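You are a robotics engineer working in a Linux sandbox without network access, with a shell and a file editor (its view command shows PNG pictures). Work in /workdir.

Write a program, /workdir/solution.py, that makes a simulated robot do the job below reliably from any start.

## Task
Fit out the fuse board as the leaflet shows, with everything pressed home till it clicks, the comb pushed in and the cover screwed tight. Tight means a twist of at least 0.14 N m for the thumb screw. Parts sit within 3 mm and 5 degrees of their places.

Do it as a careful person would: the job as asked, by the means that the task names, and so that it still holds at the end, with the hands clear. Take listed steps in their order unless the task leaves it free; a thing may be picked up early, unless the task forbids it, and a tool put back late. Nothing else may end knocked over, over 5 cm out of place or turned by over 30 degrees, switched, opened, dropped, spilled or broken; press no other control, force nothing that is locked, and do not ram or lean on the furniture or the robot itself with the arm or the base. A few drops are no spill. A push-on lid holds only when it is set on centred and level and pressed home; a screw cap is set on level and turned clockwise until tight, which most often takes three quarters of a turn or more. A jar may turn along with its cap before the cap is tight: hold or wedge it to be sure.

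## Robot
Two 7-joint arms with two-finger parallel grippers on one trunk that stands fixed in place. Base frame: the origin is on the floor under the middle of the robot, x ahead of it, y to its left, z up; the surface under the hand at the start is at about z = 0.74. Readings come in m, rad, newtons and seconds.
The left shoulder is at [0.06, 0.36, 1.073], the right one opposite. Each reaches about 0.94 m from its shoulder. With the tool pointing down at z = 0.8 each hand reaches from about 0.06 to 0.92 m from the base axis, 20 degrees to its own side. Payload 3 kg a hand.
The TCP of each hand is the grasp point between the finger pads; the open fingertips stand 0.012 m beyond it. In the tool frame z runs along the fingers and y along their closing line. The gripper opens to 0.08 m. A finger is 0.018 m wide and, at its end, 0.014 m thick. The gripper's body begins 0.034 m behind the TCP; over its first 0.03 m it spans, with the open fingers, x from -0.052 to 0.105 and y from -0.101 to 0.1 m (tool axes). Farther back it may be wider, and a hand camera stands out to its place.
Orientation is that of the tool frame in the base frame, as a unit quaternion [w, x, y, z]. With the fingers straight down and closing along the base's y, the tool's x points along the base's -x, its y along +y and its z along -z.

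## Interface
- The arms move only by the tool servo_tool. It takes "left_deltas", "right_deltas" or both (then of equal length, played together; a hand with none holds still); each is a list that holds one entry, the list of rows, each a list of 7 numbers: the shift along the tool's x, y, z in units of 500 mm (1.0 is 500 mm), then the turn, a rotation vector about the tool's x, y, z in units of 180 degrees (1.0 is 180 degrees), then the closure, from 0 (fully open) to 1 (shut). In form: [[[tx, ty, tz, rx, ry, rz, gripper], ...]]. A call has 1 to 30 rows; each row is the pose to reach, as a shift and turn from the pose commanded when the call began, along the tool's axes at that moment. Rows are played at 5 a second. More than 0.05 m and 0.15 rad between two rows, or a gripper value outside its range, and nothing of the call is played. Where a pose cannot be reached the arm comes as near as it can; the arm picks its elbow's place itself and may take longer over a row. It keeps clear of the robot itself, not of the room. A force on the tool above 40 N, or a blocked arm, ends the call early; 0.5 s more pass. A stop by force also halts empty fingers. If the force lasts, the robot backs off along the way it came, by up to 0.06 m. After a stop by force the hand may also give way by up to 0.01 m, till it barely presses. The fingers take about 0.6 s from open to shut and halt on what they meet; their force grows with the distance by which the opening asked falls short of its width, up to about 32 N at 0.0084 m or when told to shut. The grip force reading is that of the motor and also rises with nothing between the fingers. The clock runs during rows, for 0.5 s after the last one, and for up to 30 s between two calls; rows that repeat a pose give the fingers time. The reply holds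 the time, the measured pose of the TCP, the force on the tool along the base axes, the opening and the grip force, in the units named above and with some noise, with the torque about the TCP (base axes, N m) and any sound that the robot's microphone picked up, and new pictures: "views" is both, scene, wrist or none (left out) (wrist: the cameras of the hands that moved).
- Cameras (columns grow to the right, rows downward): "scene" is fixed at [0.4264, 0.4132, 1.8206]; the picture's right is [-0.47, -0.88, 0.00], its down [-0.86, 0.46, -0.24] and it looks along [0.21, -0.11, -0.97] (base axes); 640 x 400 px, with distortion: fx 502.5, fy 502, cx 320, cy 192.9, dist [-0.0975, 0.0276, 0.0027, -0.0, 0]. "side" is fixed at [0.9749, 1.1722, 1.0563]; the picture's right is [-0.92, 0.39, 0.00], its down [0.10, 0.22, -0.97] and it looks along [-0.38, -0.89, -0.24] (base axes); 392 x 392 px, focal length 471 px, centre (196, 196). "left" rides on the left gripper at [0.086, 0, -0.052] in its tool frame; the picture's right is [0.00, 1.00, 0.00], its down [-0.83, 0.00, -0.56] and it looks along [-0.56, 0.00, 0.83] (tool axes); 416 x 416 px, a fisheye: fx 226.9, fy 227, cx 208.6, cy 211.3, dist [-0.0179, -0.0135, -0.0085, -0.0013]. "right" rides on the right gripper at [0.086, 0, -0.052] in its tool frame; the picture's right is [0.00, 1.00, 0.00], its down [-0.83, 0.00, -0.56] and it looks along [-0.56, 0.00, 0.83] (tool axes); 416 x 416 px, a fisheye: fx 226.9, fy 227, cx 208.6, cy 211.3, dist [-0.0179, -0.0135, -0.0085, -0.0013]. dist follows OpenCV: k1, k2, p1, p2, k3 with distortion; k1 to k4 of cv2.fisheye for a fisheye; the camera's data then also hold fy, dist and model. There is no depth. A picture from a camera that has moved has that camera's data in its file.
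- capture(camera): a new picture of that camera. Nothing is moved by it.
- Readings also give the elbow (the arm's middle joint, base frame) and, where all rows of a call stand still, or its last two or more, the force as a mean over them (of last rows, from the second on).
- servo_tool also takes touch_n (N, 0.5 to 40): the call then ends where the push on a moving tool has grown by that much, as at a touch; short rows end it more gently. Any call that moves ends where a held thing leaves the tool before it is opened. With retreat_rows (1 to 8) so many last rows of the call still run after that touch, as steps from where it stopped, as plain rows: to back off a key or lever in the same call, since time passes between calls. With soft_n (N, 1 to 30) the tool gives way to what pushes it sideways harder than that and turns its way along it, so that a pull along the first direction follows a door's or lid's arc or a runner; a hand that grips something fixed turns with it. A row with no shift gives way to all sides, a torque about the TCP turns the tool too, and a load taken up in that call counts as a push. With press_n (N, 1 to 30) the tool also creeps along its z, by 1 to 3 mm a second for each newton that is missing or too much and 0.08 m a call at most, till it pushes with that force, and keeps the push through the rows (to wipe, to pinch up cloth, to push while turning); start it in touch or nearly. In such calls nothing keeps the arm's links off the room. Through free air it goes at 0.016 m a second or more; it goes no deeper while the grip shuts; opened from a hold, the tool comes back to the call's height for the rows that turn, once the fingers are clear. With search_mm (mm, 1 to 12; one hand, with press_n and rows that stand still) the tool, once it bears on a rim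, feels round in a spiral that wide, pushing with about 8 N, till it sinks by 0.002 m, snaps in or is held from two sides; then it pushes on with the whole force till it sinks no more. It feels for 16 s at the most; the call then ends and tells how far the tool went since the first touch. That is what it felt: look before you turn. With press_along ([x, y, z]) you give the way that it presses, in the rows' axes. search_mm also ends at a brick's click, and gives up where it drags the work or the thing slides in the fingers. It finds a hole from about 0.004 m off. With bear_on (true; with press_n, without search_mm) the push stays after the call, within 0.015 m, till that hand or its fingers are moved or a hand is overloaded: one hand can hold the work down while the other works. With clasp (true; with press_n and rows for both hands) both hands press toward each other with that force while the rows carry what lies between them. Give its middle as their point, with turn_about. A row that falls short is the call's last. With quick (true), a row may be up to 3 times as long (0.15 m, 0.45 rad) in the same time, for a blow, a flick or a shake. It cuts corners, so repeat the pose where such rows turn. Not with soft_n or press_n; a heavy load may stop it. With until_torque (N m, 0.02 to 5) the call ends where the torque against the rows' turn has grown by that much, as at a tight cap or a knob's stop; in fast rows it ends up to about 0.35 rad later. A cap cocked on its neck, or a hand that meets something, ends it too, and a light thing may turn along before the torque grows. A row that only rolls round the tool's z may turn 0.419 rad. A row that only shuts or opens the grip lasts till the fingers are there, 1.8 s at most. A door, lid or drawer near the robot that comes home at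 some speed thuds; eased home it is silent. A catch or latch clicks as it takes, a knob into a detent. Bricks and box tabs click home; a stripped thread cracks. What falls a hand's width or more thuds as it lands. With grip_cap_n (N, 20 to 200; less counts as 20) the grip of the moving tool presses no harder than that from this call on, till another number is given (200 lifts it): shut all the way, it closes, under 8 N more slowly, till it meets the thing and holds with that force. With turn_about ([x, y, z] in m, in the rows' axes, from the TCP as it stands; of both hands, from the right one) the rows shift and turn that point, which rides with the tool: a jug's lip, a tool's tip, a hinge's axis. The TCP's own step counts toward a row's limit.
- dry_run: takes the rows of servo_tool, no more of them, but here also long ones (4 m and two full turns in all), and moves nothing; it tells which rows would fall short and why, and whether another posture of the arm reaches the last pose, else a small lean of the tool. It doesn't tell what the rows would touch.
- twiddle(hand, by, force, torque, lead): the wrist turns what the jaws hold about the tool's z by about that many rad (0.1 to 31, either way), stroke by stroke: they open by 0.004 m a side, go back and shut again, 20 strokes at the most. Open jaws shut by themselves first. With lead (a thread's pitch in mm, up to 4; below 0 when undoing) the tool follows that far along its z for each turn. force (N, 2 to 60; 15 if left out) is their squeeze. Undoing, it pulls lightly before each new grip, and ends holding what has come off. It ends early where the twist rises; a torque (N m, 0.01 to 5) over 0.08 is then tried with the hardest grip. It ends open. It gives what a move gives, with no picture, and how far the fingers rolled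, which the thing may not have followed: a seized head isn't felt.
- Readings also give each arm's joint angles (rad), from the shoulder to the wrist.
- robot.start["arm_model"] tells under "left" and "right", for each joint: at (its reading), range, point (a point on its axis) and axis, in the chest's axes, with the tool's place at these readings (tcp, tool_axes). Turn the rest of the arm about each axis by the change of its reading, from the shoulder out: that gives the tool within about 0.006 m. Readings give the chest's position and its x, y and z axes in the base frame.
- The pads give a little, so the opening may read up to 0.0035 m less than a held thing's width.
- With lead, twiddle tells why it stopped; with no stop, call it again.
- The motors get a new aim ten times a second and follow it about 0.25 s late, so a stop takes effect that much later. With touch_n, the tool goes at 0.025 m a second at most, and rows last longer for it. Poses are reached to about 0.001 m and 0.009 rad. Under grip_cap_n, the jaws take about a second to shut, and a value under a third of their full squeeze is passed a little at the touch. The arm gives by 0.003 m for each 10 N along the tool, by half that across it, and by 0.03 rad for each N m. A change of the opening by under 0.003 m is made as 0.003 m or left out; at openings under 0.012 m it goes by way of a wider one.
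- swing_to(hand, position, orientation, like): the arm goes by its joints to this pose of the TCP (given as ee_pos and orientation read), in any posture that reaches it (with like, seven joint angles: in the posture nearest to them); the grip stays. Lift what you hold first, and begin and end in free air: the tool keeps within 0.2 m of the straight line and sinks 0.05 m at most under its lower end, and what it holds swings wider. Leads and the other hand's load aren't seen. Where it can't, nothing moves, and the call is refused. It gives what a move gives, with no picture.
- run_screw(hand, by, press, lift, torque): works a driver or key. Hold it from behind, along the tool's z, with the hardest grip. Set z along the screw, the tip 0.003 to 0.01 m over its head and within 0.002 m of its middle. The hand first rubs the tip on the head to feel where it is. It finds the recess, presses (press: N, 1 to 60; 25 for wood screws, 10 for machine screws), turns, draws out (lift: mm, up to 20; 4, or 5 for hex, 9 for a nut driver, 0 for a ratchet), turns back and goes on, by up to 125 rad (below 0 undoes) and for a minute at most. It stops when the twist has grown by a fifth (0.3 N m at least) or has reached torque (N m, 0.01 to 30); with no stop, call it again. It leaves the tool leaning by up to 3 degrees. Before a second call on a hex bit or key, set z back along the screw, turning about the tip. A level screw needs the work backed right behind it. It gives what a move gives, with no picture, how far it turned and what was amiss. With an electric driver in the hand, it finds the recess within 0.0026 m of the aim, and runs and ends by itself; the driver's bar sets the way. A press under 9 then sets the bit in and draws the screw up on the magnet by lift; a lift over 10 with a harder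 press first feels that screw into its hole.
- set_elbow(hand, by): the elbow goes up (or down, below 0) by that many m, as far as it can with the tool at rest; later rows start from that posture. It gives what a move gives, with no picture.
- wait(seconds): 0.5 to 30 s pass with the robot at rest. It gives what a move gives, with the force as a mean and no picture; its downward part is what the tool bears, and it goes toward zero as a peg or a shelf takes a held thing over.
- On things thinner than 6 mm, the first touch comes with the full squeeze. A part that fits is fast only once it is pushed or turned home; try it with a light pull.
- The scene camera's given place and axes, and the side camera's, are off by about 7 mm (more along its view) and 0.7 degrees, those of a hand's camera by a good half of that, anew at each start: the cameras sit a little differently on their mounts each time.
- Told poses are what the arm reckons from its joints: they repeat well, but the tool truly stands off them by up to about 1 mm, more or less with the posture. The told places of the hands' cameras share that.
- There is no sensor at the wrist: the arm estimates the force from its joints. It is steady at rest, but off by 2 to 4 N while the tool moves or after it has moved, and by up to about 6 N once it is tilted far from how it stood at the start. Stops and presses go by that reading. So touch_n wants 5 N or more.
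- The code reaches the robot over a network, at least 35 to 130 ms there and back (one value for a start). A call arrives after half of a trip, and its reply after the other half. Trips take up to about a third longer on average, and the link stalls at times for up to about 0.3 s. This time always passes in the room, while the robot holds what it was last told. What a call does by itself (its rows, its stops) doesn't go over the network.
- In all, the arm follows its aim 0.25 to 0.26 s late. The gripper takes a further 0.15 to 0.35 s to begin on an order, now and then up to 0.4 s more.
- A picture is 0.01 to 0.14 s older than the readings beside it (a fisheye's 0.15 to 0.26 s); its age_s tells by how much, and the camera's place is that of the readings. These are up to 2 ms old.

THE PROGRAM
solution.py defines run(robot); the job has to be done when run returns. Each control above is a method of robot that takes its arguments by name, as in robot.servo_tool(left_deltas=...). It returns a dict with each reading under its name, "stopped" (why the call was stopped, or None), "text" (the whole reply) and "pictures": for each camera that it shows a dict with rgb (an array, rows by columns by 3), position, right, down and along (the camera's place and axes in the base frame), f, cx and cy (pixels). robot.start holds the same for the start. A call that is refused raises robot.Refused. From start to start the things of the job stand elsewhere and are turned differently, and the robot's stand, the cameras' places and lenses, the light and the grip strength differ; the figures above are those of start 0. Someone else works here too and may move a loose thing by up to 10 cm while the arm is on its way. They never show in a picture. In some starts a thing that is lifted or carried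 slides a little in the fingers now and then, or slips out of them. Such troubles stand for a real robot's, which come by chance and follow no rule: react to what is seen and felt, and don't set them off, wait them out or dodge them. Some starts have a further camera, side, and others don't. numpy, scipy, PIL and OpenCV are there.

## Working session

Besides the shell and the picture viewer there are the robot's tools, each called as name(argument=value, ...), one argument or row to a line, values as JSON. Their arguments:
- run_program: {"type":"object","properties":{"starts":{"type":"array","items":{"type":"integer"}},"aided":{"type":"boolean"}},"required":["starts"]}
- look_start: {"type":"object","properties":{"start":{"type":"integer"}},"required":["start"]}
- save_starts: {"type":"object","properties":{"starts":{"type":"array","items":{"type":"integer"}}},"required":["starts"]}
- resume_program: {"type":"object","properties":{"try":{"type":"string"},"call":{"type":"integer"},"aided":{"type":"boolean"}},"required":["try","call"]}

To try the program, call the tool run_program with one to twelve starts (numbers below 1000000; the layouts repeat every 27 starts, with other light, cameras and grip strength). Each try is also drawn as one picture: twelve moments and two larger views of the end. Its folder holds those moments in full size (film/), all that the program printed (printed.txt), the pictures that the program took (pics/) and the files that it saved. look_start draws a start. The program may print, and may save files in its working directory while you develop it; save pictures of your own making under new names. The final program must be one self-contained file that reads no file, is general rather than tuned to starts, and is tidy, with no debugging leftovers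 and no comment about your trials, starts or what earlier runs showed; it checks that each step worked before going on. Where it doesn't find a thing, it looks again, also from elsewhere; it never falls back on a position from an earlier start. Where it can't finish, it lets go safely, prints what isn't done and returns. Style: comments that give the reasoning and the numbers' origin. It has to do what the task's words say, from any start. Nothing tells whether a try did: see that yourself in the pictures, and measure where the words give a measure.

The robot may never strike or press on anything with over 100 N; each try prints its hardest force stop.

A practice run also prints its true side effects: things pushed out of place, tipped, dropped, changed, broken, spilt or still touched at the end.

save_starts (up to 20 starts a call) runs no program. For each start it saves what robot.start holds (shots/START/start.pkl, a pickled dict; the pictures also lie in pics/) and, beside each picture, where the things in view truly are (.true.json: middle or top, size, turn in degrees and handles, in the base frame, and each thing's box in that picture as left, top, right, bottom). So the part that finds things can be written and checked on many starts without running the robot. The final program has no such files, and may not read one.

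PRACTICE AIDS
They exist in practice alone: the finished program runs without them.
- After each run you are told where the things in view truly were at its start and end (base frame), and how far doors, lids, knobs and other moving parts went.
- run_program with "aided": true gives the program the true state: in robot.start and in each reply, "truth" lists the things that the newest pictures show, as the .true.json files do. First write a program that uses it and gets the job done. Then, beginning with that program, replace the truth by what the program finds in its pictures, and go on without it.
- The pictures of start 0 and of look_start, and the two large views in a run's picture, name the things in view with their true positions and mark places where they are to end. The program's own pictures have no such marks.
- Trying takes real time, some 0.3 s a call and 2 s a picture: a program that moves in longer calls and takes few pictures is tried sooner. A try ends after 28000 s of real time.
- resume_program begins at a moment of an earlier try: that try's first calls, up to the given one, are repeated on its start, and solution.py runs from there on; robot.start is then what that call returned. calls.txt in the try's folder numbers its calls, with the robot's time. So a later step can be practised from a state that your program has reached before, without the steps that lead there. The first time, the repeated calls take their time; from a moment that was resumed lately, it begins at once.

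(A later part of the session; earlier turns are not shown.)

```bash
cd /workdir && cat src/10_geometry.py src/20_shapes.py src/30_parts.py
```

```text
import collections
import functools
import itertools

import cv2
import numpy as np
from scipy import ndimage
from scipy.spatial.transform import Rotation

MM = 1e-3
DEG = np.pi / 180
UP = np.array([0.0, 0.0, 1.0])
BENCH = 0.74  # height of the bench top, from the task


# --------------------------------------------------------------------------------------
# Poses: 4 x 4 matrices, in metres.
# --------------------------------------------------------------------------------------

def pose(position=(0, 0, 0), turn=(0, 0, 0)):
    """A pose from a position and a rotation vector or matrix."""
    T = np.eye(4)
    T[:3, :3] = turn if np.ndim(turn) == 2 else Rotation.from_rotvec(turn).as_matrix()
    T[:3, 3] = position
    return T


def shift(x=0.0, y=0.0, z=0.0):
    return pose((x, y, z))


def spin(x=0.0, y=0.0, z=0.0):
    return pose(turn=(x, y, z))


def inverse(T):
    return pose(-T[:3, :3].T @ T[:3, 3], T[:3, :3].T)


def apply(T, points):
    return np.asarray(points) @ T[:3, :3].T + T[:3, 3]


def turn_of(T):
    return Rotation.from_matrix(T[:3, :3]).as_rotvec()


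def heading(T):
    return np.arctan2(T[1, 0], T[0, 0])


def wrap(angle):
    return (angle + np.pi) % (2 * np.pi) - np.pi


def apart(A, B):
    """Distance and angle between two poses."""
    D = inverse(A) @ B
    return np.linalg.norm(D[:3, 3]), np.linalg.norm(turn_of(D))


def unit(v):
    return v / (np.linalg.norm(v, axis=-1, keepdims=True) + 1e-12)


# --------------------------------------------------------------------------------------
# Shapes: unions of painted convex solids, given in millimetres.
# --------------------------------------------------------------------------------------

# Median RGB of each material in the hand camera's pictures, once the bench's wood is scaled
# to its value here, and the spread of its warmth, greenness and brightness (see `tint`).
PAINTS = {
    "wood": ((120, 103, 80), (0.07, 0.025, 0.35)),
    "white": ((180, 181, 174), (0.05, 0.020, 0.33)),
    "case": ((103, 105, 106), (0.04, 0.020, 0.33)),
    "steel": ((89, 91, 90), (0.04, 0.020, 0.25)),
    "grey": ((71, 73, 75), (0.05, 0.020, 0.20)),
    "black": ((33, 33, 32), (0.09, 0.030, 0.28)),
    "blue": ((38, 67, 128), (0.35, 0.070, 0.30)),
    "green": ((44, 99, 59), (0.18, 0.180, 0.30)),
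    "red": ((137, 40, 41), (0.25, 0.140, 0.28)),
    "yellow": ((171, 128, 26), (0.45, 0.180, 0.28)),
    "orange": ((182, 85, 28), (0.30, 0.100, 0.30)),
    "copper": ((96, 55, 31), (0.20, 0.050, 0.35)),
    "brass": ((94, 81, 56), (0.28, 0.090, 0.33)),
    "block": ((118, 86, 58), (0.08, 0.030, 0.30)),
}
PAINT = {name: i for i, name in enumerate(PAINTS)}
RGB, SPREAD = (np.array(column, np.float32) for column in zip(*PAINTS.values()))
LOG_RGB = np.log(RGB + 10)
NOTHING = -1


def prism(outline, axis, low, high, paint, sharp=True):
    """A convex counter-clockwise outline drawn out along an axis (0, 1 or 2).

    The outline is in the two axes that follow that axis. Without `sharp`, the outline stands
    for a round one, whose lengthwise edges only count where they form the silhouette.
    """
    a = np.asarray(outline, float) * MM
    b = np.roll(a, -1, 0)
    order = np.argsort([(axis + 1) % 3, (axis + 2) % 3, axis])

    def lift(flat, level):
        return np.c_[flat, np.full(len(flat), level)][:, order]

    side = unit(np.c_[b[:, 1] - a[:, 1], a[:, 0] - b[:, 0]])
    normals = np.r_[lift(side, 0), [-np.eye(3)[axis], np.eye(3)[axis]]]
    offsets = np.r_[(side * a).sum(1), -low * MM, high * MM]
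    starts = np.r_[lift(a, low * MM), lift(a, high * MM), lift(a, low * MM)]
    ends = np.r_[lift(b, low * MM), lift(b, high * MM), lift(a, high * MM)]
    if not sharp:
        starts, ends = starts[:-len(a)], ends[:-len(a)]
    return normals, offsets, starts, ends, PAINT[paint]


def block(xs, ys, zs, paint):
    (x0, x1), (y0, y1) = sorted(xs), sorted(ys)
    return prism([(x0, y0), (x1, y0), (x1, y1), (x0, y1)], 2, zs[0], zs[1], paint)


def disc(x, y, radius, zs, paint, sides=12):
    turns = (np.arange(sides) + 0.5) * 2 * np.pi / sides
    outline = (x, y) + radius / np.cos(np.pi / sides) * np.c_[np.cos(turns), np.sin(turns)]
    return prism(outline, 2, zs[0], zs[1], paint, sharp=False)


def span(middle, width):
    return middle - width / 2, middle + width / 2


def inlay(level):
    """Heights of a thin solid that only repaints the face at this level."""
    return level - 0.5, level + 0.01


class Shape:
    """Convex solids with points along the edges of their union. Later solids repaint.

    `mark` is the paint that tells the shape from others of the same form.
    """

    def __init__(self, solids, step=3.0, mark=None):
        self.solids, self.mark = solids, PAINT.get(mark)
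        self.paints = np.array([s[4] for s in solids])
        # Solids with equally many faces are worked on together.
        sizes = np.array([len(s[1]) for s in solids])
        self.groups = [(members, *(np.array([solids[i][k] for i in members], np.float32) for k in (0, 1)))
                       for members in (np.flatnonzero(sizes == size) for size in np.unique(sizes))]
        starts = np.concatenate([s[2] for s in solids])
        ends = np.concatenate([s[3] for s in solids])
        self.corners = starts
        self.low, self.high = starts.min(0), starts.max(0)
        self.middle = (self.low + self.high) / 2
        self.radius = np.linalg.norm(self.high - self.middle)

        lengths = np.linalg.norm(ends - starts, axis=1)
        counts = np.where(lengths < 0.8 * MM, 0, np.maximum(1, lengths // (step * MM))).astype(int)
        edge = np.repeat(np.arange(len(counts)), counts)
        share = np.concatenate([(np.arange(n) + 0.5) / n for n in counts if n])
        points = starts[edge] + (ends - starts)[edge] * share[:, None]
        along = unit(ends - starts)[edge]
        # A true edge has air beside it, and either a crease or a change of paint.
        u = unit(np.cross(along, (0.31, 0.57, 0.76)))
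        v = np.cross(along, u)
        ring = np.array([self.paint_at(points + 0.15 * MM * (np.cos(t) * u + np.sin(t) * v))
                         for t in np.arange(12) * np.pi / 6])
        air = (ring == NOTHING).sum(0)
        mixed = ring.max(0) != np.where(ring == NOTHING, 99, ring).min(0)
        keep = np.flatnonzero((air > 0) & ((abs(air - 6) > 1) | mixed))
        self.points, self.along = points[keep], along[keep]

    def skin(self):
        """Points all over the outside, their paints, and the sides from which they show."""
        found = []
        step = np.clip(self.radius / 25, 1 * MM, 4 * MM)
        for axis, side in itertools.product(range(3), (-1, 1)):
            ranges = [np.arange(a + step / 2, b, step) for a, b in zip(self.low, self.high)]
            ranges[axis] = self.middle[axis:axis + 1]
            facing = side * np.eye(3)[axis]
            eye = self.middle + 5 * facing
            rays = unit(np.stack(np.meshgrid(*ranges), -1).reshape(-1, 3) - eye)
            depth, paint = self.cast(eye, rays)
            hit = paint != NOTHING
            found.append((eye + rays[hit] * depth[hit, None], paint[hit], np.tile(facing, (hit.sum(), 1))))
        order = np.random.default_rng(0).permutation(sum(len(f[0]) for f in found))
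        return [np.concatenate(column)[order] for column in zip(*found)]

    def distances(self, points):
        """A lower bound of each point's distance from each solid; below zero inside it."""
        points = np.ascontiguousarray(points.T, np.float32)
        result = np.empty((len(self.solids), points.shape[1]), np.float32)
        for members, normals, offsets in self.groups:
            result[members] = (normals @ points - offsets[..., None]).max(1)
        return result

    def paint_at(self, points):
        """The paint at each point (in the shape's frame), NOTHING in the air."""
        inside = self.distances(points)[::-1] <= 0
        return np.where(inside.any(0), self.paints[::-1][inside.argmax(0)], NOTHING)

    def cast(self, origin, rays):
        """Depth and paint of the first solid that each ray meets (in the shape's frame)."""
        rays = np.ascontiguousarray(rays.T, np.float32)
        depths = np.empty((len(self.solids), rays.shape[1]), np.float32)
        for members, normals, offsets in self.groups:
            # In terms of 1 / depth, a ray is inside a solid from the last face that looks at
            # the origin to the first one that does not.
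            room = (offsets - normals @ np.float32(origin) + np.float32(1e-9))[..., None]
            nearness = (normals / room) @ rays
            enter = (nearness + np.where(room < 0, 0, np.inf).astype(np.float32)).min(1)
            leave = (nearness - np.where(room < 0, np.inf, 0).astype(np.float32)).max(1)
            depths[members] = np.where(enter > np.maximum(leave, 0), 1 / (enter + 1e-9), np.inf)
        depth = depths.min(0)
        return depth, np.where(np.isfinite(depth), self.paints[depths.argmin(0)], NOTHING)


def cast(things, origin, rays):
    """Depth, paint and index of the nearest of several (shape, pose) along each ray."""
    depth = np.full(len(rays), np.inf)
    paint = np.full(len(rays), NOTHING)
    owner = np.full(len(rays), -1)
    for i, (shape, T) in enumerate(things):
        to_middle = apply(T, shape.middle) - origin
        tangent = to_middle @ to_middle - shape.radius ** 2
        near = np.flatnonzero(rays @ to_middle > (np.sqrt(tangent) if tangent > 0 else -np.inf))
        if len(near):
            d, p = shape.cast(apply(inverse(T), origin), rays[near] @ T[:3, :3])
            wins = d < depth[near]
            near = near[wins]
            depth[near], paint[near], owner[near] = d[wins], p[wins], i
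    return depth, paint, owner


class Relief:
    """The heights of several (shape, pose) over the bench, each grown sideways by a gap.

    The hand comes down and goes up along the vertical, so this map tells where it has room.
    """

    STEP = 0.5 * MM
    LOW, SIZE = np.array([-0.2, -0.7]), 4000  # two metres square, well past the arm's reach

    def __init__(self, things, gap):
        self.heights = np.zeros((self.SIZE, self.SIZE), np.float32)
        slabs = [slab for shape, T in things for solid in shape.solids for slab in self.slabs(solid, T)]
        for top, points in sorted(slabs, key=lambda slab: slab[0]):
            outline = cv2.convexHull(np.rint((points[:, :2] - self.LOW) / self.STEP).astype(np.int32))
            cv2.fillConvexPoly(self.heights, outline, top - BENCH)
            cv2.polylines(self.heights, [outline], True, top - BENCH, round(2 * gap / self.STEP))

    @staticmethod
    def slabs(solid, T):
        """(height, corners) of a solid: in one piece if its top is level, else in steps of 2 mm."""
        a, b = apply(T, solid[2]), apply(T, solid[3])
        if (solid[0] @ T[2, :3]).max() > 0.999:
            yield a[:, 2].max(), a
            return
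        for level in np.arange(a[:, 2].min(), a[:, 2].max(), 2 * MM):
            share = np.clip((level - a[:, 2:]) / (b[:, 2:] - a[:, 2:] + 1e-12), 0, 1)
            points = np.r_[a, a + share * (b - a)]
            yield min(level + 2 * MM, a[:, 2].max()), points[points[:, 2] > level - 1e-6]

    def headroom(self, shape, axes, places):
        """For a shape with these axes at each of the places: how far it is above the relief."""
        points, _, facing = shape.skin
        points = np.r_[points[facing @ axes[2] < -0.1], shape.points, shape.corners] @ axes.T
        cells = np.rint((places[:, :2] - self.LOW) / self.STEP).astype(np.int32) @ (1, self.SIZE)
        offsets = np.rint(points[:, :2] / self.STEP).astype(np.int32) @ (1, self.SIZE)
        below = self.heights.take(cells[:, None] + offsets, mode="clip")
        return (np.float32(points[:, 2]) - below).min(1) + places[:, 2] - BENCH


# --------------------------------------------------------------------------------------
# The kit. Sizes are in millimetres and come from fitting these solids to close pictures.
# Each part's origin is the middle of its foot. The box has x along its rail, y to its back.
# --------------------------------------------------------------------------------------

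PITCH = 17.8  # of the ways on the rail
CORNERS = [(-118, -83), (118, 83), (118, -83), (-118, 83)]  # screw posts, crosswise
RACK_HOLES = (-63, -21, 21, 63)
SIDES = (-1, 1)


def way(number):
    return (number - 6.5) * PITCH


def box_shape():
    solids = [block((-130, 130), (-95, 95), (0, 4), "case"),
              block((-130, 130), (-95, -92), (0, 33.5), "case"),
              block((-130, 130), (92, 95), (0, 8.5), "case"),
              block((-22.3, 22.3), (92, 95), (0, 33.5), "case"),
              block((-107.4, 107.4), (-17.7, 17.7), (1, 11.3), "steel")]
    for side, colour in zip(SIDES, ("blue", "green")):
        solids += [block((side * 130, side * 127), (-95, 95), (0, 33.5), "case"),
                   block((side * 77.7, side * 130), (92, 95), (0, 33.5), "case"),
                   block((side * 107.4, side * 112), (-15, 15), (0.1, 23.2), "case")]
        for end in SIDES:
            x = side * 52
            solids += [block(span(x, 92.8), (66 + end * 10.1, 66 + end * 6), (1, 7), colour),
                       block((x + end * 46.4, x + end * 42.5), span(66, 20.2), (1, 7), colour)]
    for x, y in CORNERS:
        solids += [block(span(x, 16.4), span(y, 16.4), (0.1, 54), "case"),
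                   disc(x, y, 7.1, (1, 62), "case"), disc(x, y, 3.2, inlay(62), "brass", 8)]
    solids += [block(span(way(k), 9.8), span(0, 4.7), inlay(11.3), "black") for k in range(1, 13)]
    solids += [block(span(x, 4.2), (-78, -43.3), (1, 25.4), "case") for x in (-35.7, 53.4)]
    return Shape(solids, 4)


def breaker_shape(colour, ways):
    width = ways * PITCH - 0.35
    toggle = [(-14.6, 67.4), (0.8, 67.4), (-9.9, 75.3), (-16.7, 75.3)]
    solids = [block(span(0, width), (-41, 41), (5.5, 49.3), "white"),
              block(span(0, width), (-22.4, 22.4), (49.3, 67.4), "white"),
              prism(toggle, 0, *span(0, width - 4.5), colour),
              block(span(0, width - 2.3), (14.3, 20.2), inlay(67.4), colour)]
    for end in SIDES:
        solids.append(block(span(0, width), (end * 17.9, end * 41), (0, 5.5), "white"))
        for x in (np.arange(ways) - (ways - 1) / 2) * PITCH:
            solids += [disc(x, end * 32, 2.7, inlay(49.3), "grey", 8),
                       block(span(x, 9), (end * 40.5, end * 41.01), (24.6, 31.2), "grey")]
    return Shape(solids, 2.5, colour)


def bar_shape(colour):
    return Shape([block(span(0, 85), span(0, 12), (0, 15), colour),
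                  block(span(0, 80.3), span(0, 8.2), (1, 22.5), "brass")], 2, colour)


def plate_shape():
    return Shape([block(span(0, 55), span(0, 5), (0, 25.5), "black")]
                 + [block(span(0, 64), (s * 1.85, s * 5.5), (0, 25.5), "black") for s in SIDES], 2)


def comb_shape():
    return Shape([block(span(0, 123.5), (-10.1, -2.4), (0, 16), "orange")]
                 + [block(span(k * PITCH, 3.6), (-9, 9.5), (6.7, 9.3), "copper") for k in range(-3, 4)], 2)


def plug_shape():
    return Shape([block(span(0, 17.1), span(0, 44.5), (0, 17), "white"),
                  block(span(0, 17.1), span(0, 51.6), (5, 7), "white")], 1.5)


def cover_shape():
    solids = []
    for s in SIDES:
        solids += [block((-130, 130), (s * 22.6, s * 95), (28, 31), "white"),
                   block((s * 107.2, s * 130), (-95, 95), (28, 31), "white"),
                   block((s * 127, s * 130), (-95, 95), (0, 31), "white"),
                   block((-130, 130), (s * 92, s * 95), (0, 31), "white"),
                   block((s * 113, s * 124.7), (-21, 21), (31, 47), "white")]
    solids += [disc(x, y, 2.6, inlay(31), "black", 8) for x, y in CORNERS]
    return Shape(solids + [block(span(0, 213.6), (35.3, 52.5), inlay(31), "black")], 4)


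def screw_shape():
    return Shape([disc(0, 0, 2, (0, 21), "steel", 8), disc(0, 0, 9.8, (20, 31.2), "black", 16)], 1.5)


def rack_shape(screws=()):
    """The block that the screws stand in. It is nearly the bench's colour: their knobs show it."""
    knobs = [disc(x, 0, 9.8, (25.2, 36.4), "black") for x in screws]
    return Shape([block(span(0, 164), span(0, 44), (0, 20.6), "block")] + knobs, mark="black" if knobs else None)


def leaflet_shape():
    """A board of 424 x 300 mm that leans back by 28 degrees, with the room for its prop."""
    back, top = 300 * np.sin(28 * DEG), 300 * np.cos(28 * DEG)
    return Shape([prism([(0, 0), (4, 0), (back + 4, top), (back, top + 2)], 0, -212, 212, "white")], 8)


@functools.lru_cache(maxsize=None)
def hand_shape(opening, with_camera=True):
    """The gripper in its tool frame: the task's figures, and the other camera's view of it."""
    solids = [block((-32, 32), (-102, 102), (-126, -34), "white"),
              block((-53, -30), (-18, 18), (-86, -40), "black"),
              block((30, 106), (-18, 18), (-96, -44), "black") if with_camera else
              block((30, 70), (-18, 18), (-96, -60), "black"),
              disc(0, 0, 48, (-260, -100), "white")]
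    half = opening / 2
    for side in SIDES:
        finger = [(half, -36), (half + 26.5, -36), (half + 26.5, -20), (half + 14.5, 12), (half, 12)]
        outline = [(side * y, z) for y, z in finger][::side]
        solids.append(prism(outline, 0, -9.2, 9.2, "black"))
    return Shape(solids, 3)
```

```bash
cd /workdir && cat src/40_camera.py src/50_search.py
```

```text
# --------------------------------------------------------------------------------------
# The hand camera.
# --------------------------------------------------------------------------------------

def tint(rgb):
    """Warmth, greenness and brightness, as logarithms: shading changes only the last."""
    red, green, blue = np.moveaxis(np.log(rgb + 10), -1, 0)
    return np.stack([red - blue, green - (red + blue) / 2, (red + green + blue) / 3], -1)


class Camera:
    """The fisheye lens, and what is learnt about the camera's seat and its colour cast."""

    def __init__(self, picture):
        self.focal = np.array([picture["f"], picture["fy"]])
        self.centre = np.array([picture["cx"], picture["cy"]])
        self.size = picture["rgb"].shape[0]
        # The lens law as a table; it is only trusted out to 62 degrees from the axis.
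        self.angles = np.linspace(0, 62 * DEG, 400)
        self.radii = self.angles * (1 + sum(k * self.angles ** (2 * i + 2)
                                            for i, k in enumerate(picture["dist"])))
        self.error = np.eye(4)
        self.gain = np.ones(3, np.float32)
        self.masks = {}
        # Searching is done on a coarse grid of every second pixel.
        self.coarse = self.size // 2
        self.grid = np.dstack(np.meshgrid(*[np.arange(self.coarse) * 2.0] * 2)).reshape(-1, 2)
        self.grid_rays = self.rays(self.grid)

    def pixels(self, points):
        """Pixels of points in the camera's frame; far outside the picture for unseen ones."""
        sideways = np.hypot(points[..., 0], points[..., 1]) + 1e-12
        radius = np.interp(np.arctan2(sideways, points[..., 2]), self.angles, self.radii, right=9)
        return self.centre + self.focal * points[..., :2] * (radius / sideways)[..., None]

    def rays(self, pixels):
        flat = (pixels - self.centre) / self.focal
        radius = np.hypot(flat[..., :1], flat[..., 1:]) + 1e-12
        angle = np.interp(radius, self.radii, self.angles)
        return np.concatenate([flat / radius * np.sin(angle), np.cos(angle)], -1)


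class View:
    """One picture of the hand camera."""

    def __init__(self, camera, picture, tool, opening):
        self.camera, self.tool, self.opening = camera, tool, opening
        self.rgb = np.asarray(picture["rgb"], np.float32)
        u, _, v = np.linalg.svd(np.transpose([picture["right"], picture["down"], picture["along"]]))
        self.told = pose(picture["position"], u @ v)

    @property
    def pose(self):
        return self.told @ self.camera.error

    def smooth(self):
        """The picture at the coarse grid's pixels, with less grain."""
        return cv2.GaussianBlur(self.rgb, (0, 0), 0.7)[::2, ::2].reshape(-1, 3)

    def match(self):
        """For each paint and coarse pixel: 1 if no paint fits it better, down to 0."""
        colour = tint(self.smooth * self.camera.gain)
        # A pixel that is washed out has lost its colour: it is white, whatever the gain.
        colour[self.smooth.min(1) > 235] = tint(RGB[PAINT["white"]])
        misfit = np.square((colour - tint(RGB)[:, None]) / SPREAD[:, None]).sum(2)
        cost = 3 * np.log1p(misfit / 6) + 0.3 * np.log(SPREAD / SPREAD[0]).sum(1)[:, None]
        # A colour that is far from every paint, like the floor's, fits none.
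        return np.exp(np.minimum(cost.min(0), 2.2) - cost)

    def edginess(self):
        """For each coarse pixel: 1 on a clear edge, 0 on an even surface."""
        level = cv2.GaussianBlur(np.log(self.rgb + 10), (0, 0), 0.8)
        slope = np.hypot(cv2.Sobel(level, -1, 1, 0), cv2.Sobel(level, -1, 0, 1)).mean(2) / 8
        return cv2.dilate(np.clip((slope - 0.015) / 0.04, 0, 1), np.ones((3, 3)))[::2, ::2].ravel()

    def sight(self):
        """How far each pixel sees before it meets the hand; 0 outside the lens's circle."""
        camera = self.camera
        key = round(self.opening / MM), camera.error.round(4).tobytes()
        if key not in camera.masks:
            hand = hand_shape(key[0], False), inverse(self.pose) @ self.tool
            depth = cast([hand], np.zeros(3), camera.grid_rays)[0]
            depth[np.linalg.norm(camera.grid - camera.centre, axis=1) > 0.535 * camera.size] = 0
            depth = depth.reshape(camera.coarse, -1).astype(np.float32).repeat(2, 0).repeat(2, 1)
            camera.masks[key] = np.pad(cv2.erode(depth, np.ones((5, 5)))[3:-3, 3:-3], 3)
        return camera.masks[key]

    def find(self, points):
        """Pixels and distances of points in the camera's frame, and which ones are in sight."""
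        pixels = self.camera.pixels(points)
        whole = np.clip(pixels + 0.5, 0, self.camera.size - 1).astype(int)
        distance = np.linalg.norm(points, axis=-1)
        return pixels, distance, self.sight()[whole[..., 1], whole[..., 0]] > distance


def sample(image, pixels):
    flat = pixels.reshape(len(pixels), -1, 2).astype(np.float32)
    return cv2.remap(image, flat, None, cv2.INTER_LINEAR).reshape(*pixels.shape[:-1], -1)


# --------------------------------------------------------------------------------------
# Fitting a shape's edges to pictures.
# --------------------------------------------------------------------------------------

class Edges:
    """The edge points of a shape that one picture should show, with their expected contrast."""

    def __init__(self, view, shape, T, others):
        self.view = view
        to_camera = inverse(view.pose)
        points = apply(to_camera @ T, shape.points)
        pixels, distance, seen = view.find(points)
        step = shape.along @ (to_camera @ T)[:3, :3].T * distance[:, None] * 1e-3
        along = view.camera.pixels(points + step) - pixels
        # Edges that point at the camera have no usable direction in the picture.
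        keep = np.flatnonzero(seen & (np.linalg.norm(along, axis=1) > 0.3e-3 * view.camera.focal[0]))
        along = unit(along[keep])
        across = along[:, ::-1] * (1, -1)
        rays = view.camera.rays(pixels[keep] + across * np.array([0, -0.7, 0.7])[:, None, None])
        things = [(s, to_camera @ X) for s, X in [(shape, T), *others]]
        depth, paint, _ = (a.reshape(3, -1) for a in cast(things, np.zeros(3), rays.reshape(-1, 3)))
        shown = depth[0] > distance[keep] - 0.5 * MM
        paint = np.where(paint == NOTHING, PAINT["wood"], paint)[:, shown]
        self.points = shape.points[keep[shown]]
        self.along, self.across = along[shown], across[shown]
        # Shading changes brightness by a third or so, hence only more than that is expected.
        contrast = LOG_RGB[paint[2]] - LOG_RGB[paint[1]]
        contrast -= np.clip(contrast.mean(1, keepdims=True), -0.3, 0.3)
        self.signed = np.linalg.norm(contrast, axis=1) > 0.12
        self.contrast = unit(contrast)

    def measure(self, T, reach):
        """Per point: the offset in pixels to the picture's edge, that edge's weight, and how
        the offset changes with a shift of the point in the base frame."""
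        view = self.view
        camera_pose = view.pose
        points = apply(inverse(camera_pose) @ T, self.points)
        pixels = view.camera.pixels(points)
        steps = np.arange(-reach - 1, reach + 1.01, 0.5)
        strip = (pixels[:, None, None] + steps[:, None, None] * self.across[:, None, None]
                 + np.array([-1.2, 0, 1.2])[:, None] * self.along[:, None, None])
        profile = sample(view.rgb, strip).mean(2)
        slope = (profile[:, 2:] - profile[:, :-2]) / (0.85 * profile.mean(1, keepdims=True) + 25)
        response = np.where(self.signed[:, None], np.einsum("nsc,nc->ns", slope, self.contrast),
                            0.6 * np.linalg.norm(slope, axis=2))
        before, middle, after = response[:, :-2], response[:, 1:-1], response[:, 2:]
        peaks = np.where((middle >= before) & (middle > after), middle, 0)
        steps = steps[2:-2]
        best = np.arange(len(peaks)), (peaks * np.exp(-(steps / reach) ** 2)).argmax(1)
        bend = 2 * middle[best] - before[best] - after[best] + 1e-9
        offset = steps[best[1]] + 0.25 * np.clip((after[best] - before[best]) / bend, -1, 1)
        weight = np.clip((peaks[best] - 0.02) / 0.1, 0, 1)
        moved = view.camera.pixels(points[:, None] + 1e-5 * camera_pose[:3, :3]) - pixels[:, None]
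        return offset, weight, np.einsum("nkc,nc->nk", moved, self.across) / 1e-5


def twist_rows(points, gradient, frame):
    """Change of each offset with a small shift and turn of the points in the given frame."""
    gradient = gradient @ frame[:3, :3]
    return np.c_[gradient, np.cross(apply(inverse(frame), points), gradient)]


def robust(offset, weight, reach):
    """Weights for least squares: edges are good to about 0.8 px, and stray ones fade out."""
    return weight / (1 + (offset / (0.3 * reach)) ** 2) / 0.8 ** 2


# How far a pose may move in a fit (x, y, z in m, then turns in rad).
LYING = (0.02, 0.02, 1e-5, 1e-5, 1e-5, 0.3)
LOOSE = (0.02, 0.02, 0.02, 0.3, 0.3, 0.3)


def fit(shape, T, views, others=(), slack=LYING, frame=None, reaches=(4, 3, 2, 1.5, 1.5)):
    """The pose near T that lays the shape's edges on those of the pictures.

    `slack` holds in `frame`: the base's axes at the shape's middle, unless one is given.
    """
    frame = pose(apply(T, shape.middle)) if frame is None else frame
    prior = np.diag(1 / np.square(slack))
    start, change = T, np.zeros(6)
    for round_, reach in enumerate(reaches):
        if round_ % 2 == 0:
            edges = [e for e in (Edges(v, shape, T, others) for v in views) if len(e.points)]
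        normal, pull = prior.copy(), -prior @ change
        for e in edges:
            offset, weight, gradient = e.measure(T, reach)
            rows = twist_rows(apply(T, e.points), gradient, frame)
            weight = robust(offset, weight, reach)
            normal += rows.T @ (rows * weight[:, None])
            pull += rows.T @ (weight * offset)
        change += np.linalg.solve(normal, pull)
        T = frame @ pose(change[:3], change[3:]) @ inverse(frame) @ start
    return T


def calibrate(camera, shape, T, views, others=()):
    """Finds the camera's true seat together with the pose of a level thing seen from all sides."""
    # The task gives the seat's error as about 4 mm and 0.4 degrees.
    prior = np.diag(1 / np.square([0.02, 0.02, 1e-5, 1e-5, 1e-5, 0.1] + [0.004] * 3 + [0.007] * 3))
    for reach in (8, 8, 6, 4, 3, 2, 2, 1.5, 1.5):
        frame = pose(T[:3, 3])
        normal = prior.copy()
        pull = -prior @ np.r_[np.zeros(6), camera.error[:3, 3], turn_of(camera.error)]
        for view in views:
            e = Edges(view, shape, T, others)
            if len(e.points):
                offset, weight, gradient = e.measure(T, reach)
                points = apply(T, e.points)
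                rows = np.c_[twist_rows(points, gradient, frame), -twist_rows(points, gradient, view.pose)]
                weight = robust(offset, weight, reach)
                normal += rows.T @ (rows * weight[:, None])
                pull += rows.T @ (weight * offset)
        change = np.linalg.solve(normal, pull)
        T = frame @ pose(change[:3], change[3:6]) @ inverse(frame) @ T
        camera.error = camera.error @ pose(change[6:9], change[9:])
    return T


# --------------------------------------------------------------------------------------
# Finding things. A pose is good when it explains pixels that the known things do not.
# --------------------------------------------------------------------------------------

EDGE = len(PAINTS)  # an edge in the picture is treated like one more paint
FACES = [spin(), spin(x=np.pi), spin(x=np.pi / 2), spin(x=-np.pi / 2), spin(y=np.pi / 2), spin(y=-np.pi / 2)]


def slants(count=90):
    """Turns that bring evenly spread sides of a thing to the top (a Fibonacci spiral)."""
    return [spin(y=np.arccos(1 - 2 * (k + 0.5) / count)) @ spin(z=2.39996 * k) for k in range(count)]


def balance(camera, views):
    """Sets the camera's gains so that the bench's wood, the commonest warm colour, looks usual."""
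    rgb = np.concatenate([v.smooth[v.sight()[::2, ::2].ravel() > 1][::3] for v in views])
    colour = tint(rgb)
    warm = (colour[:, 0] > 0.2) & (colour[:, 2] > 4.3)
    for _ in range(4):
        warm = (abs(colour - np.median(colour[warm], 0)) < (0.08, 0.04, 0.5)).all(1)
    # From high up the hand shades the bench less, and the wood looks a tenth brighter.
    camera.gain = 1.1 * RGB[PAINT["wood"]] / np.median(rgb[warm], 0)


class Layer:
    """One view on the coarse grid, with what the known things should look like in it."""

    def __init__(self, view):
        self.view, self.pose = view, view.pose
        self.eye = self.pose[:3, 3]
        self.rays = view.camera.grid_rays @ self.pose[:3, :3].T
        self.match = view.match()
        self.edges = view.edginess()
        self.sight = view.sight()[::2, ::2].ravel()
        self.depth = (self.eye[2] - BENCH + 4 * MM) / np.maximum(-self.rays[:, 2], 1e-3)
        self.explained = self.match[PAINT["wood"]].copy()

    def explain(self, shape, T):
        depth, paint, _ = cast([(shape, T)], self.eye, self.rays)
        near = np.flatnonzero(depth < self.depth)
        self.depth[near], self.explained[near] = depth[near], self.match[paint[near], near]
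        # The thing's own edges are no sign of another thing.
        index, distance = self.lookup(apply(T, shape.points))
        known = np.zeros((self.view.camera.coarse,) * 2, np.uint8)
        known.flat[index[distance < self.depth[index] + 6 * MM]] = 1
        self.edges = self.edges * (1 - 0.8 * cv2.dilate(known, np.ones((3, 3))).ravel())

    def lookup(self, points):
        """The coarse pixel of each point, and its distance: endless where it is out of sight."""
        camera = self.view.camera
        local = apply(inverse(self.pose).astype(np.float32), points)
        pixels = np.clip(camera.pixels(local) / 2 + 0.5, 0, camera.coarse - 1).astype(np.int32)
        index = pixels[..., 1] * camera.coarse + pixels[..., 0]
        distance = np.sqrt(np.einsum("...k,...k", local, local))
        return index, np.where(distance < self.sight[index], distance, np.inf)

    def news(self, paint):
        """How much better this paint explains each pixel than the known things do."""
        return self.edges if paint == EDGE else self.match[paint] - 0.7 * self.explained


class Bench:
    """A map of the bench top around the box: where the pictures show wood at its height."""

    STEP, SIZE = 10 * MM, 120

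    def __init__(self, search, box):
        size = self.SIZE, self.SIZE
        self.low = box[:2, 3] - self.STEP * self.SIZE / 2
        cells = np.indices(size).reshape(2, -1).T * self.STEP + self.low
        self.points = np.c_[cells, np.full(len(cells), BENCH)]
        wood, seen = np.zeros((2, len(cells)))
        for layer in search.layers:
            index, distance = layer.lookup(self.points)
            shows = distance < np.minimum(layer.depth[index], 0.8)
            wood += shows * layer.match[PAINT["wood"], index]
            seen += shows
        share = wood / (seen + 0.3)
        # Things hide parts of the top, so its outline is the rectangle with the most wood in it.
        votes = (share - 0.3) * (seen > 0)
        _, self.frame, self.halves = max((self.rectangle(votes, shift(*box[:3, 3]) @ spin(z=yaw))
                                          for yaw in np.arange(90) * DEG), key=lambda r: r[0])
        # Closing takes out the splashes of paint.
        bare = ndimage.binary_closing(share.reshape(size) > 0.6, iterations=2)
        self.room = ndimage.distance_transform_edt(bare).ravel() * self.STEP

    def rectangle(self, votes, frame):
        """Moves one side after the other to where the rectangle holds the most votes."""
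        places = apply(inverse(frame), self.points)[:, :2]
        limits = np.array([[0.15, 0.15], [0.15, 0.15]])
        for _, axis, end in itertools.product(range(3), (0, 1), (0, 1)):
            limits[end, axis] = 1
            within = ((-places < limits[0]) & (places < limits[1])).all(1)
            outward = places[within, axis] * (2 * end - 1)
            order = outward.argsort()
            sums = votes[within][order].cumsum()
            limits[end, axis] = outward[order][sums.argmax()]
        return sums.max(), frame @ shift(*(limits[1] - limits[0]) / 2), limits.mean(0)

    def margin(self, points):
        """How far inside the bench's edge each point is."""
        offsets = (points[..., :2] - self.frame[:2, 3]) @ self.frame[:2, :2]
        return (self.halves - abs(offsets)).min(-1)


class Search:
    """Looks for things in a set of pictures, given the (shape, pose) of those already known."""

    def __init__(self, views, known=()):
        self.layers = [Layer(view) for view in views]
        self.known = []
        for shape, T in known:
            self.explain(shape, T)

    def explain(self, shape, T):
        self.known.append((shape, T))
        for layer in self.layers:
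            layer.explain(shape, T)

    def nearest(self, shape, T, count=5):
        """The layers that show most of this shape from closest by."""
        points = apply(T, shape.skin[0][:30])
        nearness = np.array([np.mean(1 / layer.lookup(points)[1]) for layer in self.layers])
        return [self.layers[i] for i in np.argsort(-nearness)[:count] if nearness[i] > 0.7]

    def set_region(self, low, high, step):
        """Lays a grid of voxels over a part of the bench, and notes where each one shows."""
        self.low, self.step = np.array([*low[:2], BENCH]), step
        self.counts = np.ceil((np.array(high) - self.low) / step).astype(int)
        voxels = np.indices(self.counts[::-1], np.float32).reshape(3, -1)[::-1].T * step + self.low
        self.shown = []
        for layer in self.layers:
            index, distance = layer.lookup(voxels.astype(np.float32))
            seen = np.flatnonzero(distance < 0.65).astype(np.int32)
            self.shown.append((seen, index[seen].astype(np.uint16), distance[seen].astype(np.float32)))

    def volumes(self, paints):
        """Per paint, the news at each voxel: the mean over the views, near ones counting more."""
        sums = np.zeros((len(paints), self.counts.prod()), np.float32)
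        total = np.full(self.counts.prod(), 0.5, np.float32)
        for layer, (seen, index, distance) in zip(self.layers, self.shown):
            weight = (distance < layer.depth[index] + self.step) / distance
            total[seen] += weight
            for row, paint in zip(sums, paints):
                row[seen] += weight * layer.news(paint)[index]
        return dict(zip(paints, (sums / total).reshape(-1, *self.counts[::-1])))

    def template(self, shape, slant):
        """(paint, weight of each point, points about the shape's middle) for a slanted shape."""
        points, paints, facing = shape.skin
        shows = facing @ slant[2, :3] > -0.5
        shares = np.bincount(paints[shows]) / shows.sum()
        weights = np.sqrt(shares) * (shares > 0.01)
        groups = [(p, weights[p] / weights.sum(), points[shows & (paints == p)][:int(15 + 50 * shares[p])])
                  for p in np.flatnonzero(weights)]
        # Without air around it, a shape would fit anywhere inside a larger thing of its colour.
        around = shape.points + 2.5 * self.step * unit((shape.points - shape.middle))
        around = around[shape.distances(around).min(0) > self.step]
        groups += [(shares.argmax(), -0.6, around[::len(around) // 50 + 1]),
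                   (EDGE, 0.4, shape.points[::len(shape.points) // 50 + 1])]
        return [(p, w / len(points), (points - shape.middle) @ slant[:3, :3].T) for p, w, points in groups]

    def guesses(self, shape, slants, levels, allowed, count, crowd):
        """The best few poses by the voxels' news, for all turns about the vertical."""
        step, found = self.step, []
        templates = [self.template(shape, slant) for slant in slants]
        volumes = self.volumes(sorted({group[0] for template in templates for group in template}))
        pad = int(np.linalg.norm(shape.high - shape.middle) / step) + 3
        padded = {p: np.pad(v, ((0, 2 * pad + levels), (pad, pad), (pad, pad))) for p, v in volumes.items()}
        nx, ny, _ = self.counts
        xs, ys = np.meshgrid(*(self.low[k] + step * np.arange(self.counts[k]) for k in (0, 1)))
        forbidden = np.where(allowed(np.dstack([xs, ys])), 0, -9).astype(np.float32)
        turns = 18 if len(slants) > 10 else int(np.clip(4 * shape.radius / step, 24, 72))
        for slant, template in zip(slants, templates):
            height = -((shape.corners - shape.middle) @ slant[2, :3]).min()
            for yaw in np.arange(turns) * 2 * np.pi / turns:
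                turn = spin(z=yaw)
                score = np.tile(forbidden, (levels, 1, 1))
                for paint, weight, points in template:
                    cells = np.rint((apply(turn, points) + height * UP) / step).astype(int) + (pad, pad, 0)
                    score += weight * sum(padded[paint][z:z + levels, y:y + ny, x:x + nx]
                                          for x, y, z in np.maximum(cells, 0).tolist())
                for _ in range(4):
                    z, y, x = np.unravel_index(score.argmax(), score.shape)
                    middle = self.low + step * np.array([x, y, z]) + height * UP
                    found.append((score[z, y, x], shift(*middle) @ turn @ slant @ shift(*-shape.middle)))
                    score[:, max(y - pad // 2, 0):y + pad // 2 + 1, max(x - pad // 2, 0):x + pad // 2 + 1] = -9
        # No single place may take up all the guesses.
        chosen, middles = [], np.zeros((0, 3))
        for _, T in sorted(found, key=lambda f: -f[0]):
            middle = apply(T, shape.middle)
            if len(chosen) < count and (np.linalg.norm(middles - middle, axis=1) < shape.radius).sum() < count / crowd:
                chosen.append(T)
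                middles = np.r_[middles, [middle]]
        return chosen

    def colour_gain(self, shape, T):
        """How much of its outline the shape explains anew, and whether its mark fits (0 to 1).

        Small coloured patches tell the parts apart, so they count for more than their area.
        """
        gains, areas = np.zeros((2, len(PAINTS)))
        marks, surroundings = [np.full(4, 0.4)], [np.zeros(4)]
        main = np.bincount(shape.skin[1]).argmax()
        for layer in self.nearest(shape, T):
            depth, paint, _ = cast([(shape, T)], layer.eye, layer.rays)
            covered = np.flatnonzero(depth < layer.sight)
            shown = covered[depth[covered] < layer.depth[covered] + 2 * MM]
            match = layer.match[paint[shown], shown]
            weight = depth[shown]
            areas += np.bincount(paint[covered], depth[covered], len(PAINTS))
            gains += np.bincount(paint[shown], weight * (match - 0.7 * layer.explained[shown]), len(PAINTS))
            marks.append(match[paint[shown] == shape.mark])
            outline = (depth < layer.sight).reshape(layer.view.camera.coarse, -1).astype(np.uint8)
            ring = (cv2.dilate(outline, np.ones((7, 7))) > cv2.dilate(outline, np.ones((3, 3)))).ravel()
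            ring = np.flatnonzero(ring & (layer.sight > 1))
            surroundings.append(np.maximum(layer.match[main, ring] - layer.explained[ring], 0))
        weights = np.sqrt(areas) + 1e-9
        gain = (gains / weights).sum() / weights.sum() - 0.7 * np.concatenate(surroundings).mean()
        return gain, min(1, np.concatenate(marks).mean() / 0.4)

    def edge_support(self, shape, T):
        """The share of the shape's visible edges that the pictures show within a pixel."""
        supported, count = 0, 5
        for layer in self.nearest(shape, T):
            edges = Edges(layer.view, shape, T, self.known)
            if len(edges.points):
                offset, weight, _ = edges.measure(T, 2)
                supported += (weight * np.exp(-offset ** 2)).sum()
                count += len(weight)
        return supported / count

    def refine(self, shape, T, slack, reaches=(6, 4, 3, 2, 1.5)):
        views = [layer.view for layer in self.nearest(shape, T)]
        return fit(shape, T, views, self.known, slack, reaches=reaches)

    def polish(self, shape, T, axes):
        """Shifts and turns the shape in ever smaller steps for as long as its colours fit better."""
        best = np.prod(self.colour_gain(shape, T))
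        for size in shape.radius * np.array([0.16, 0.08, 0.04, 0.02]):
            for axis, sign in itertools.product(axes * 2, (-1, 1)):
                change = np.eye(6)[axis] * sign * size
                for _ in range(4):
                    middle = shift(*apply(T, shape.middle))
                    moved = middle @ pose(change[:3], change[3:] / shape.radius) @ inverse(middle) @ T
                    gain = np.prod(self.colour_gain(shape, moved))
                    if gain <= best:
                        break
                    best, T = gain, moved
        return T

    def merit(self, shape, T):
        gain, marked = self.colour_gain(shape, T)
        return (gain + self.edge_support(shape, T)) * marked

    def find(self, shape, slants, allowed, levels=1):
        """The merit and the pose of the best place for this shape."""
        guesses = self.guesses(shape, slants, levels, allowed, 40 * min(levels, 3), 4 if levels == 1 else 2)
        guesses.sort(key=lambda T: -np.prod(self.colour_gain(shape, T)))
        slack, axes = (LYING, [0, 1, 5]) if levels == 1 else (LOOSE, [0, 1, 2, 3, 4, 5])
        fitted = [self.refine(shape, T, slack) for T in guesses[:4 * min(levels, 3)]]
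        found = [(self.merit(shape, T), T) for T in fitted]
        if max(f[0] for f in found) < 1:
            fitted = [self.refine(shape, self.polish(shape, T, axes), slack) for T in guesses[:2]]
            found += [(self.merit(shape, T), T) for T in fitted]
        return max(found, key=lambda f: f[0])
```

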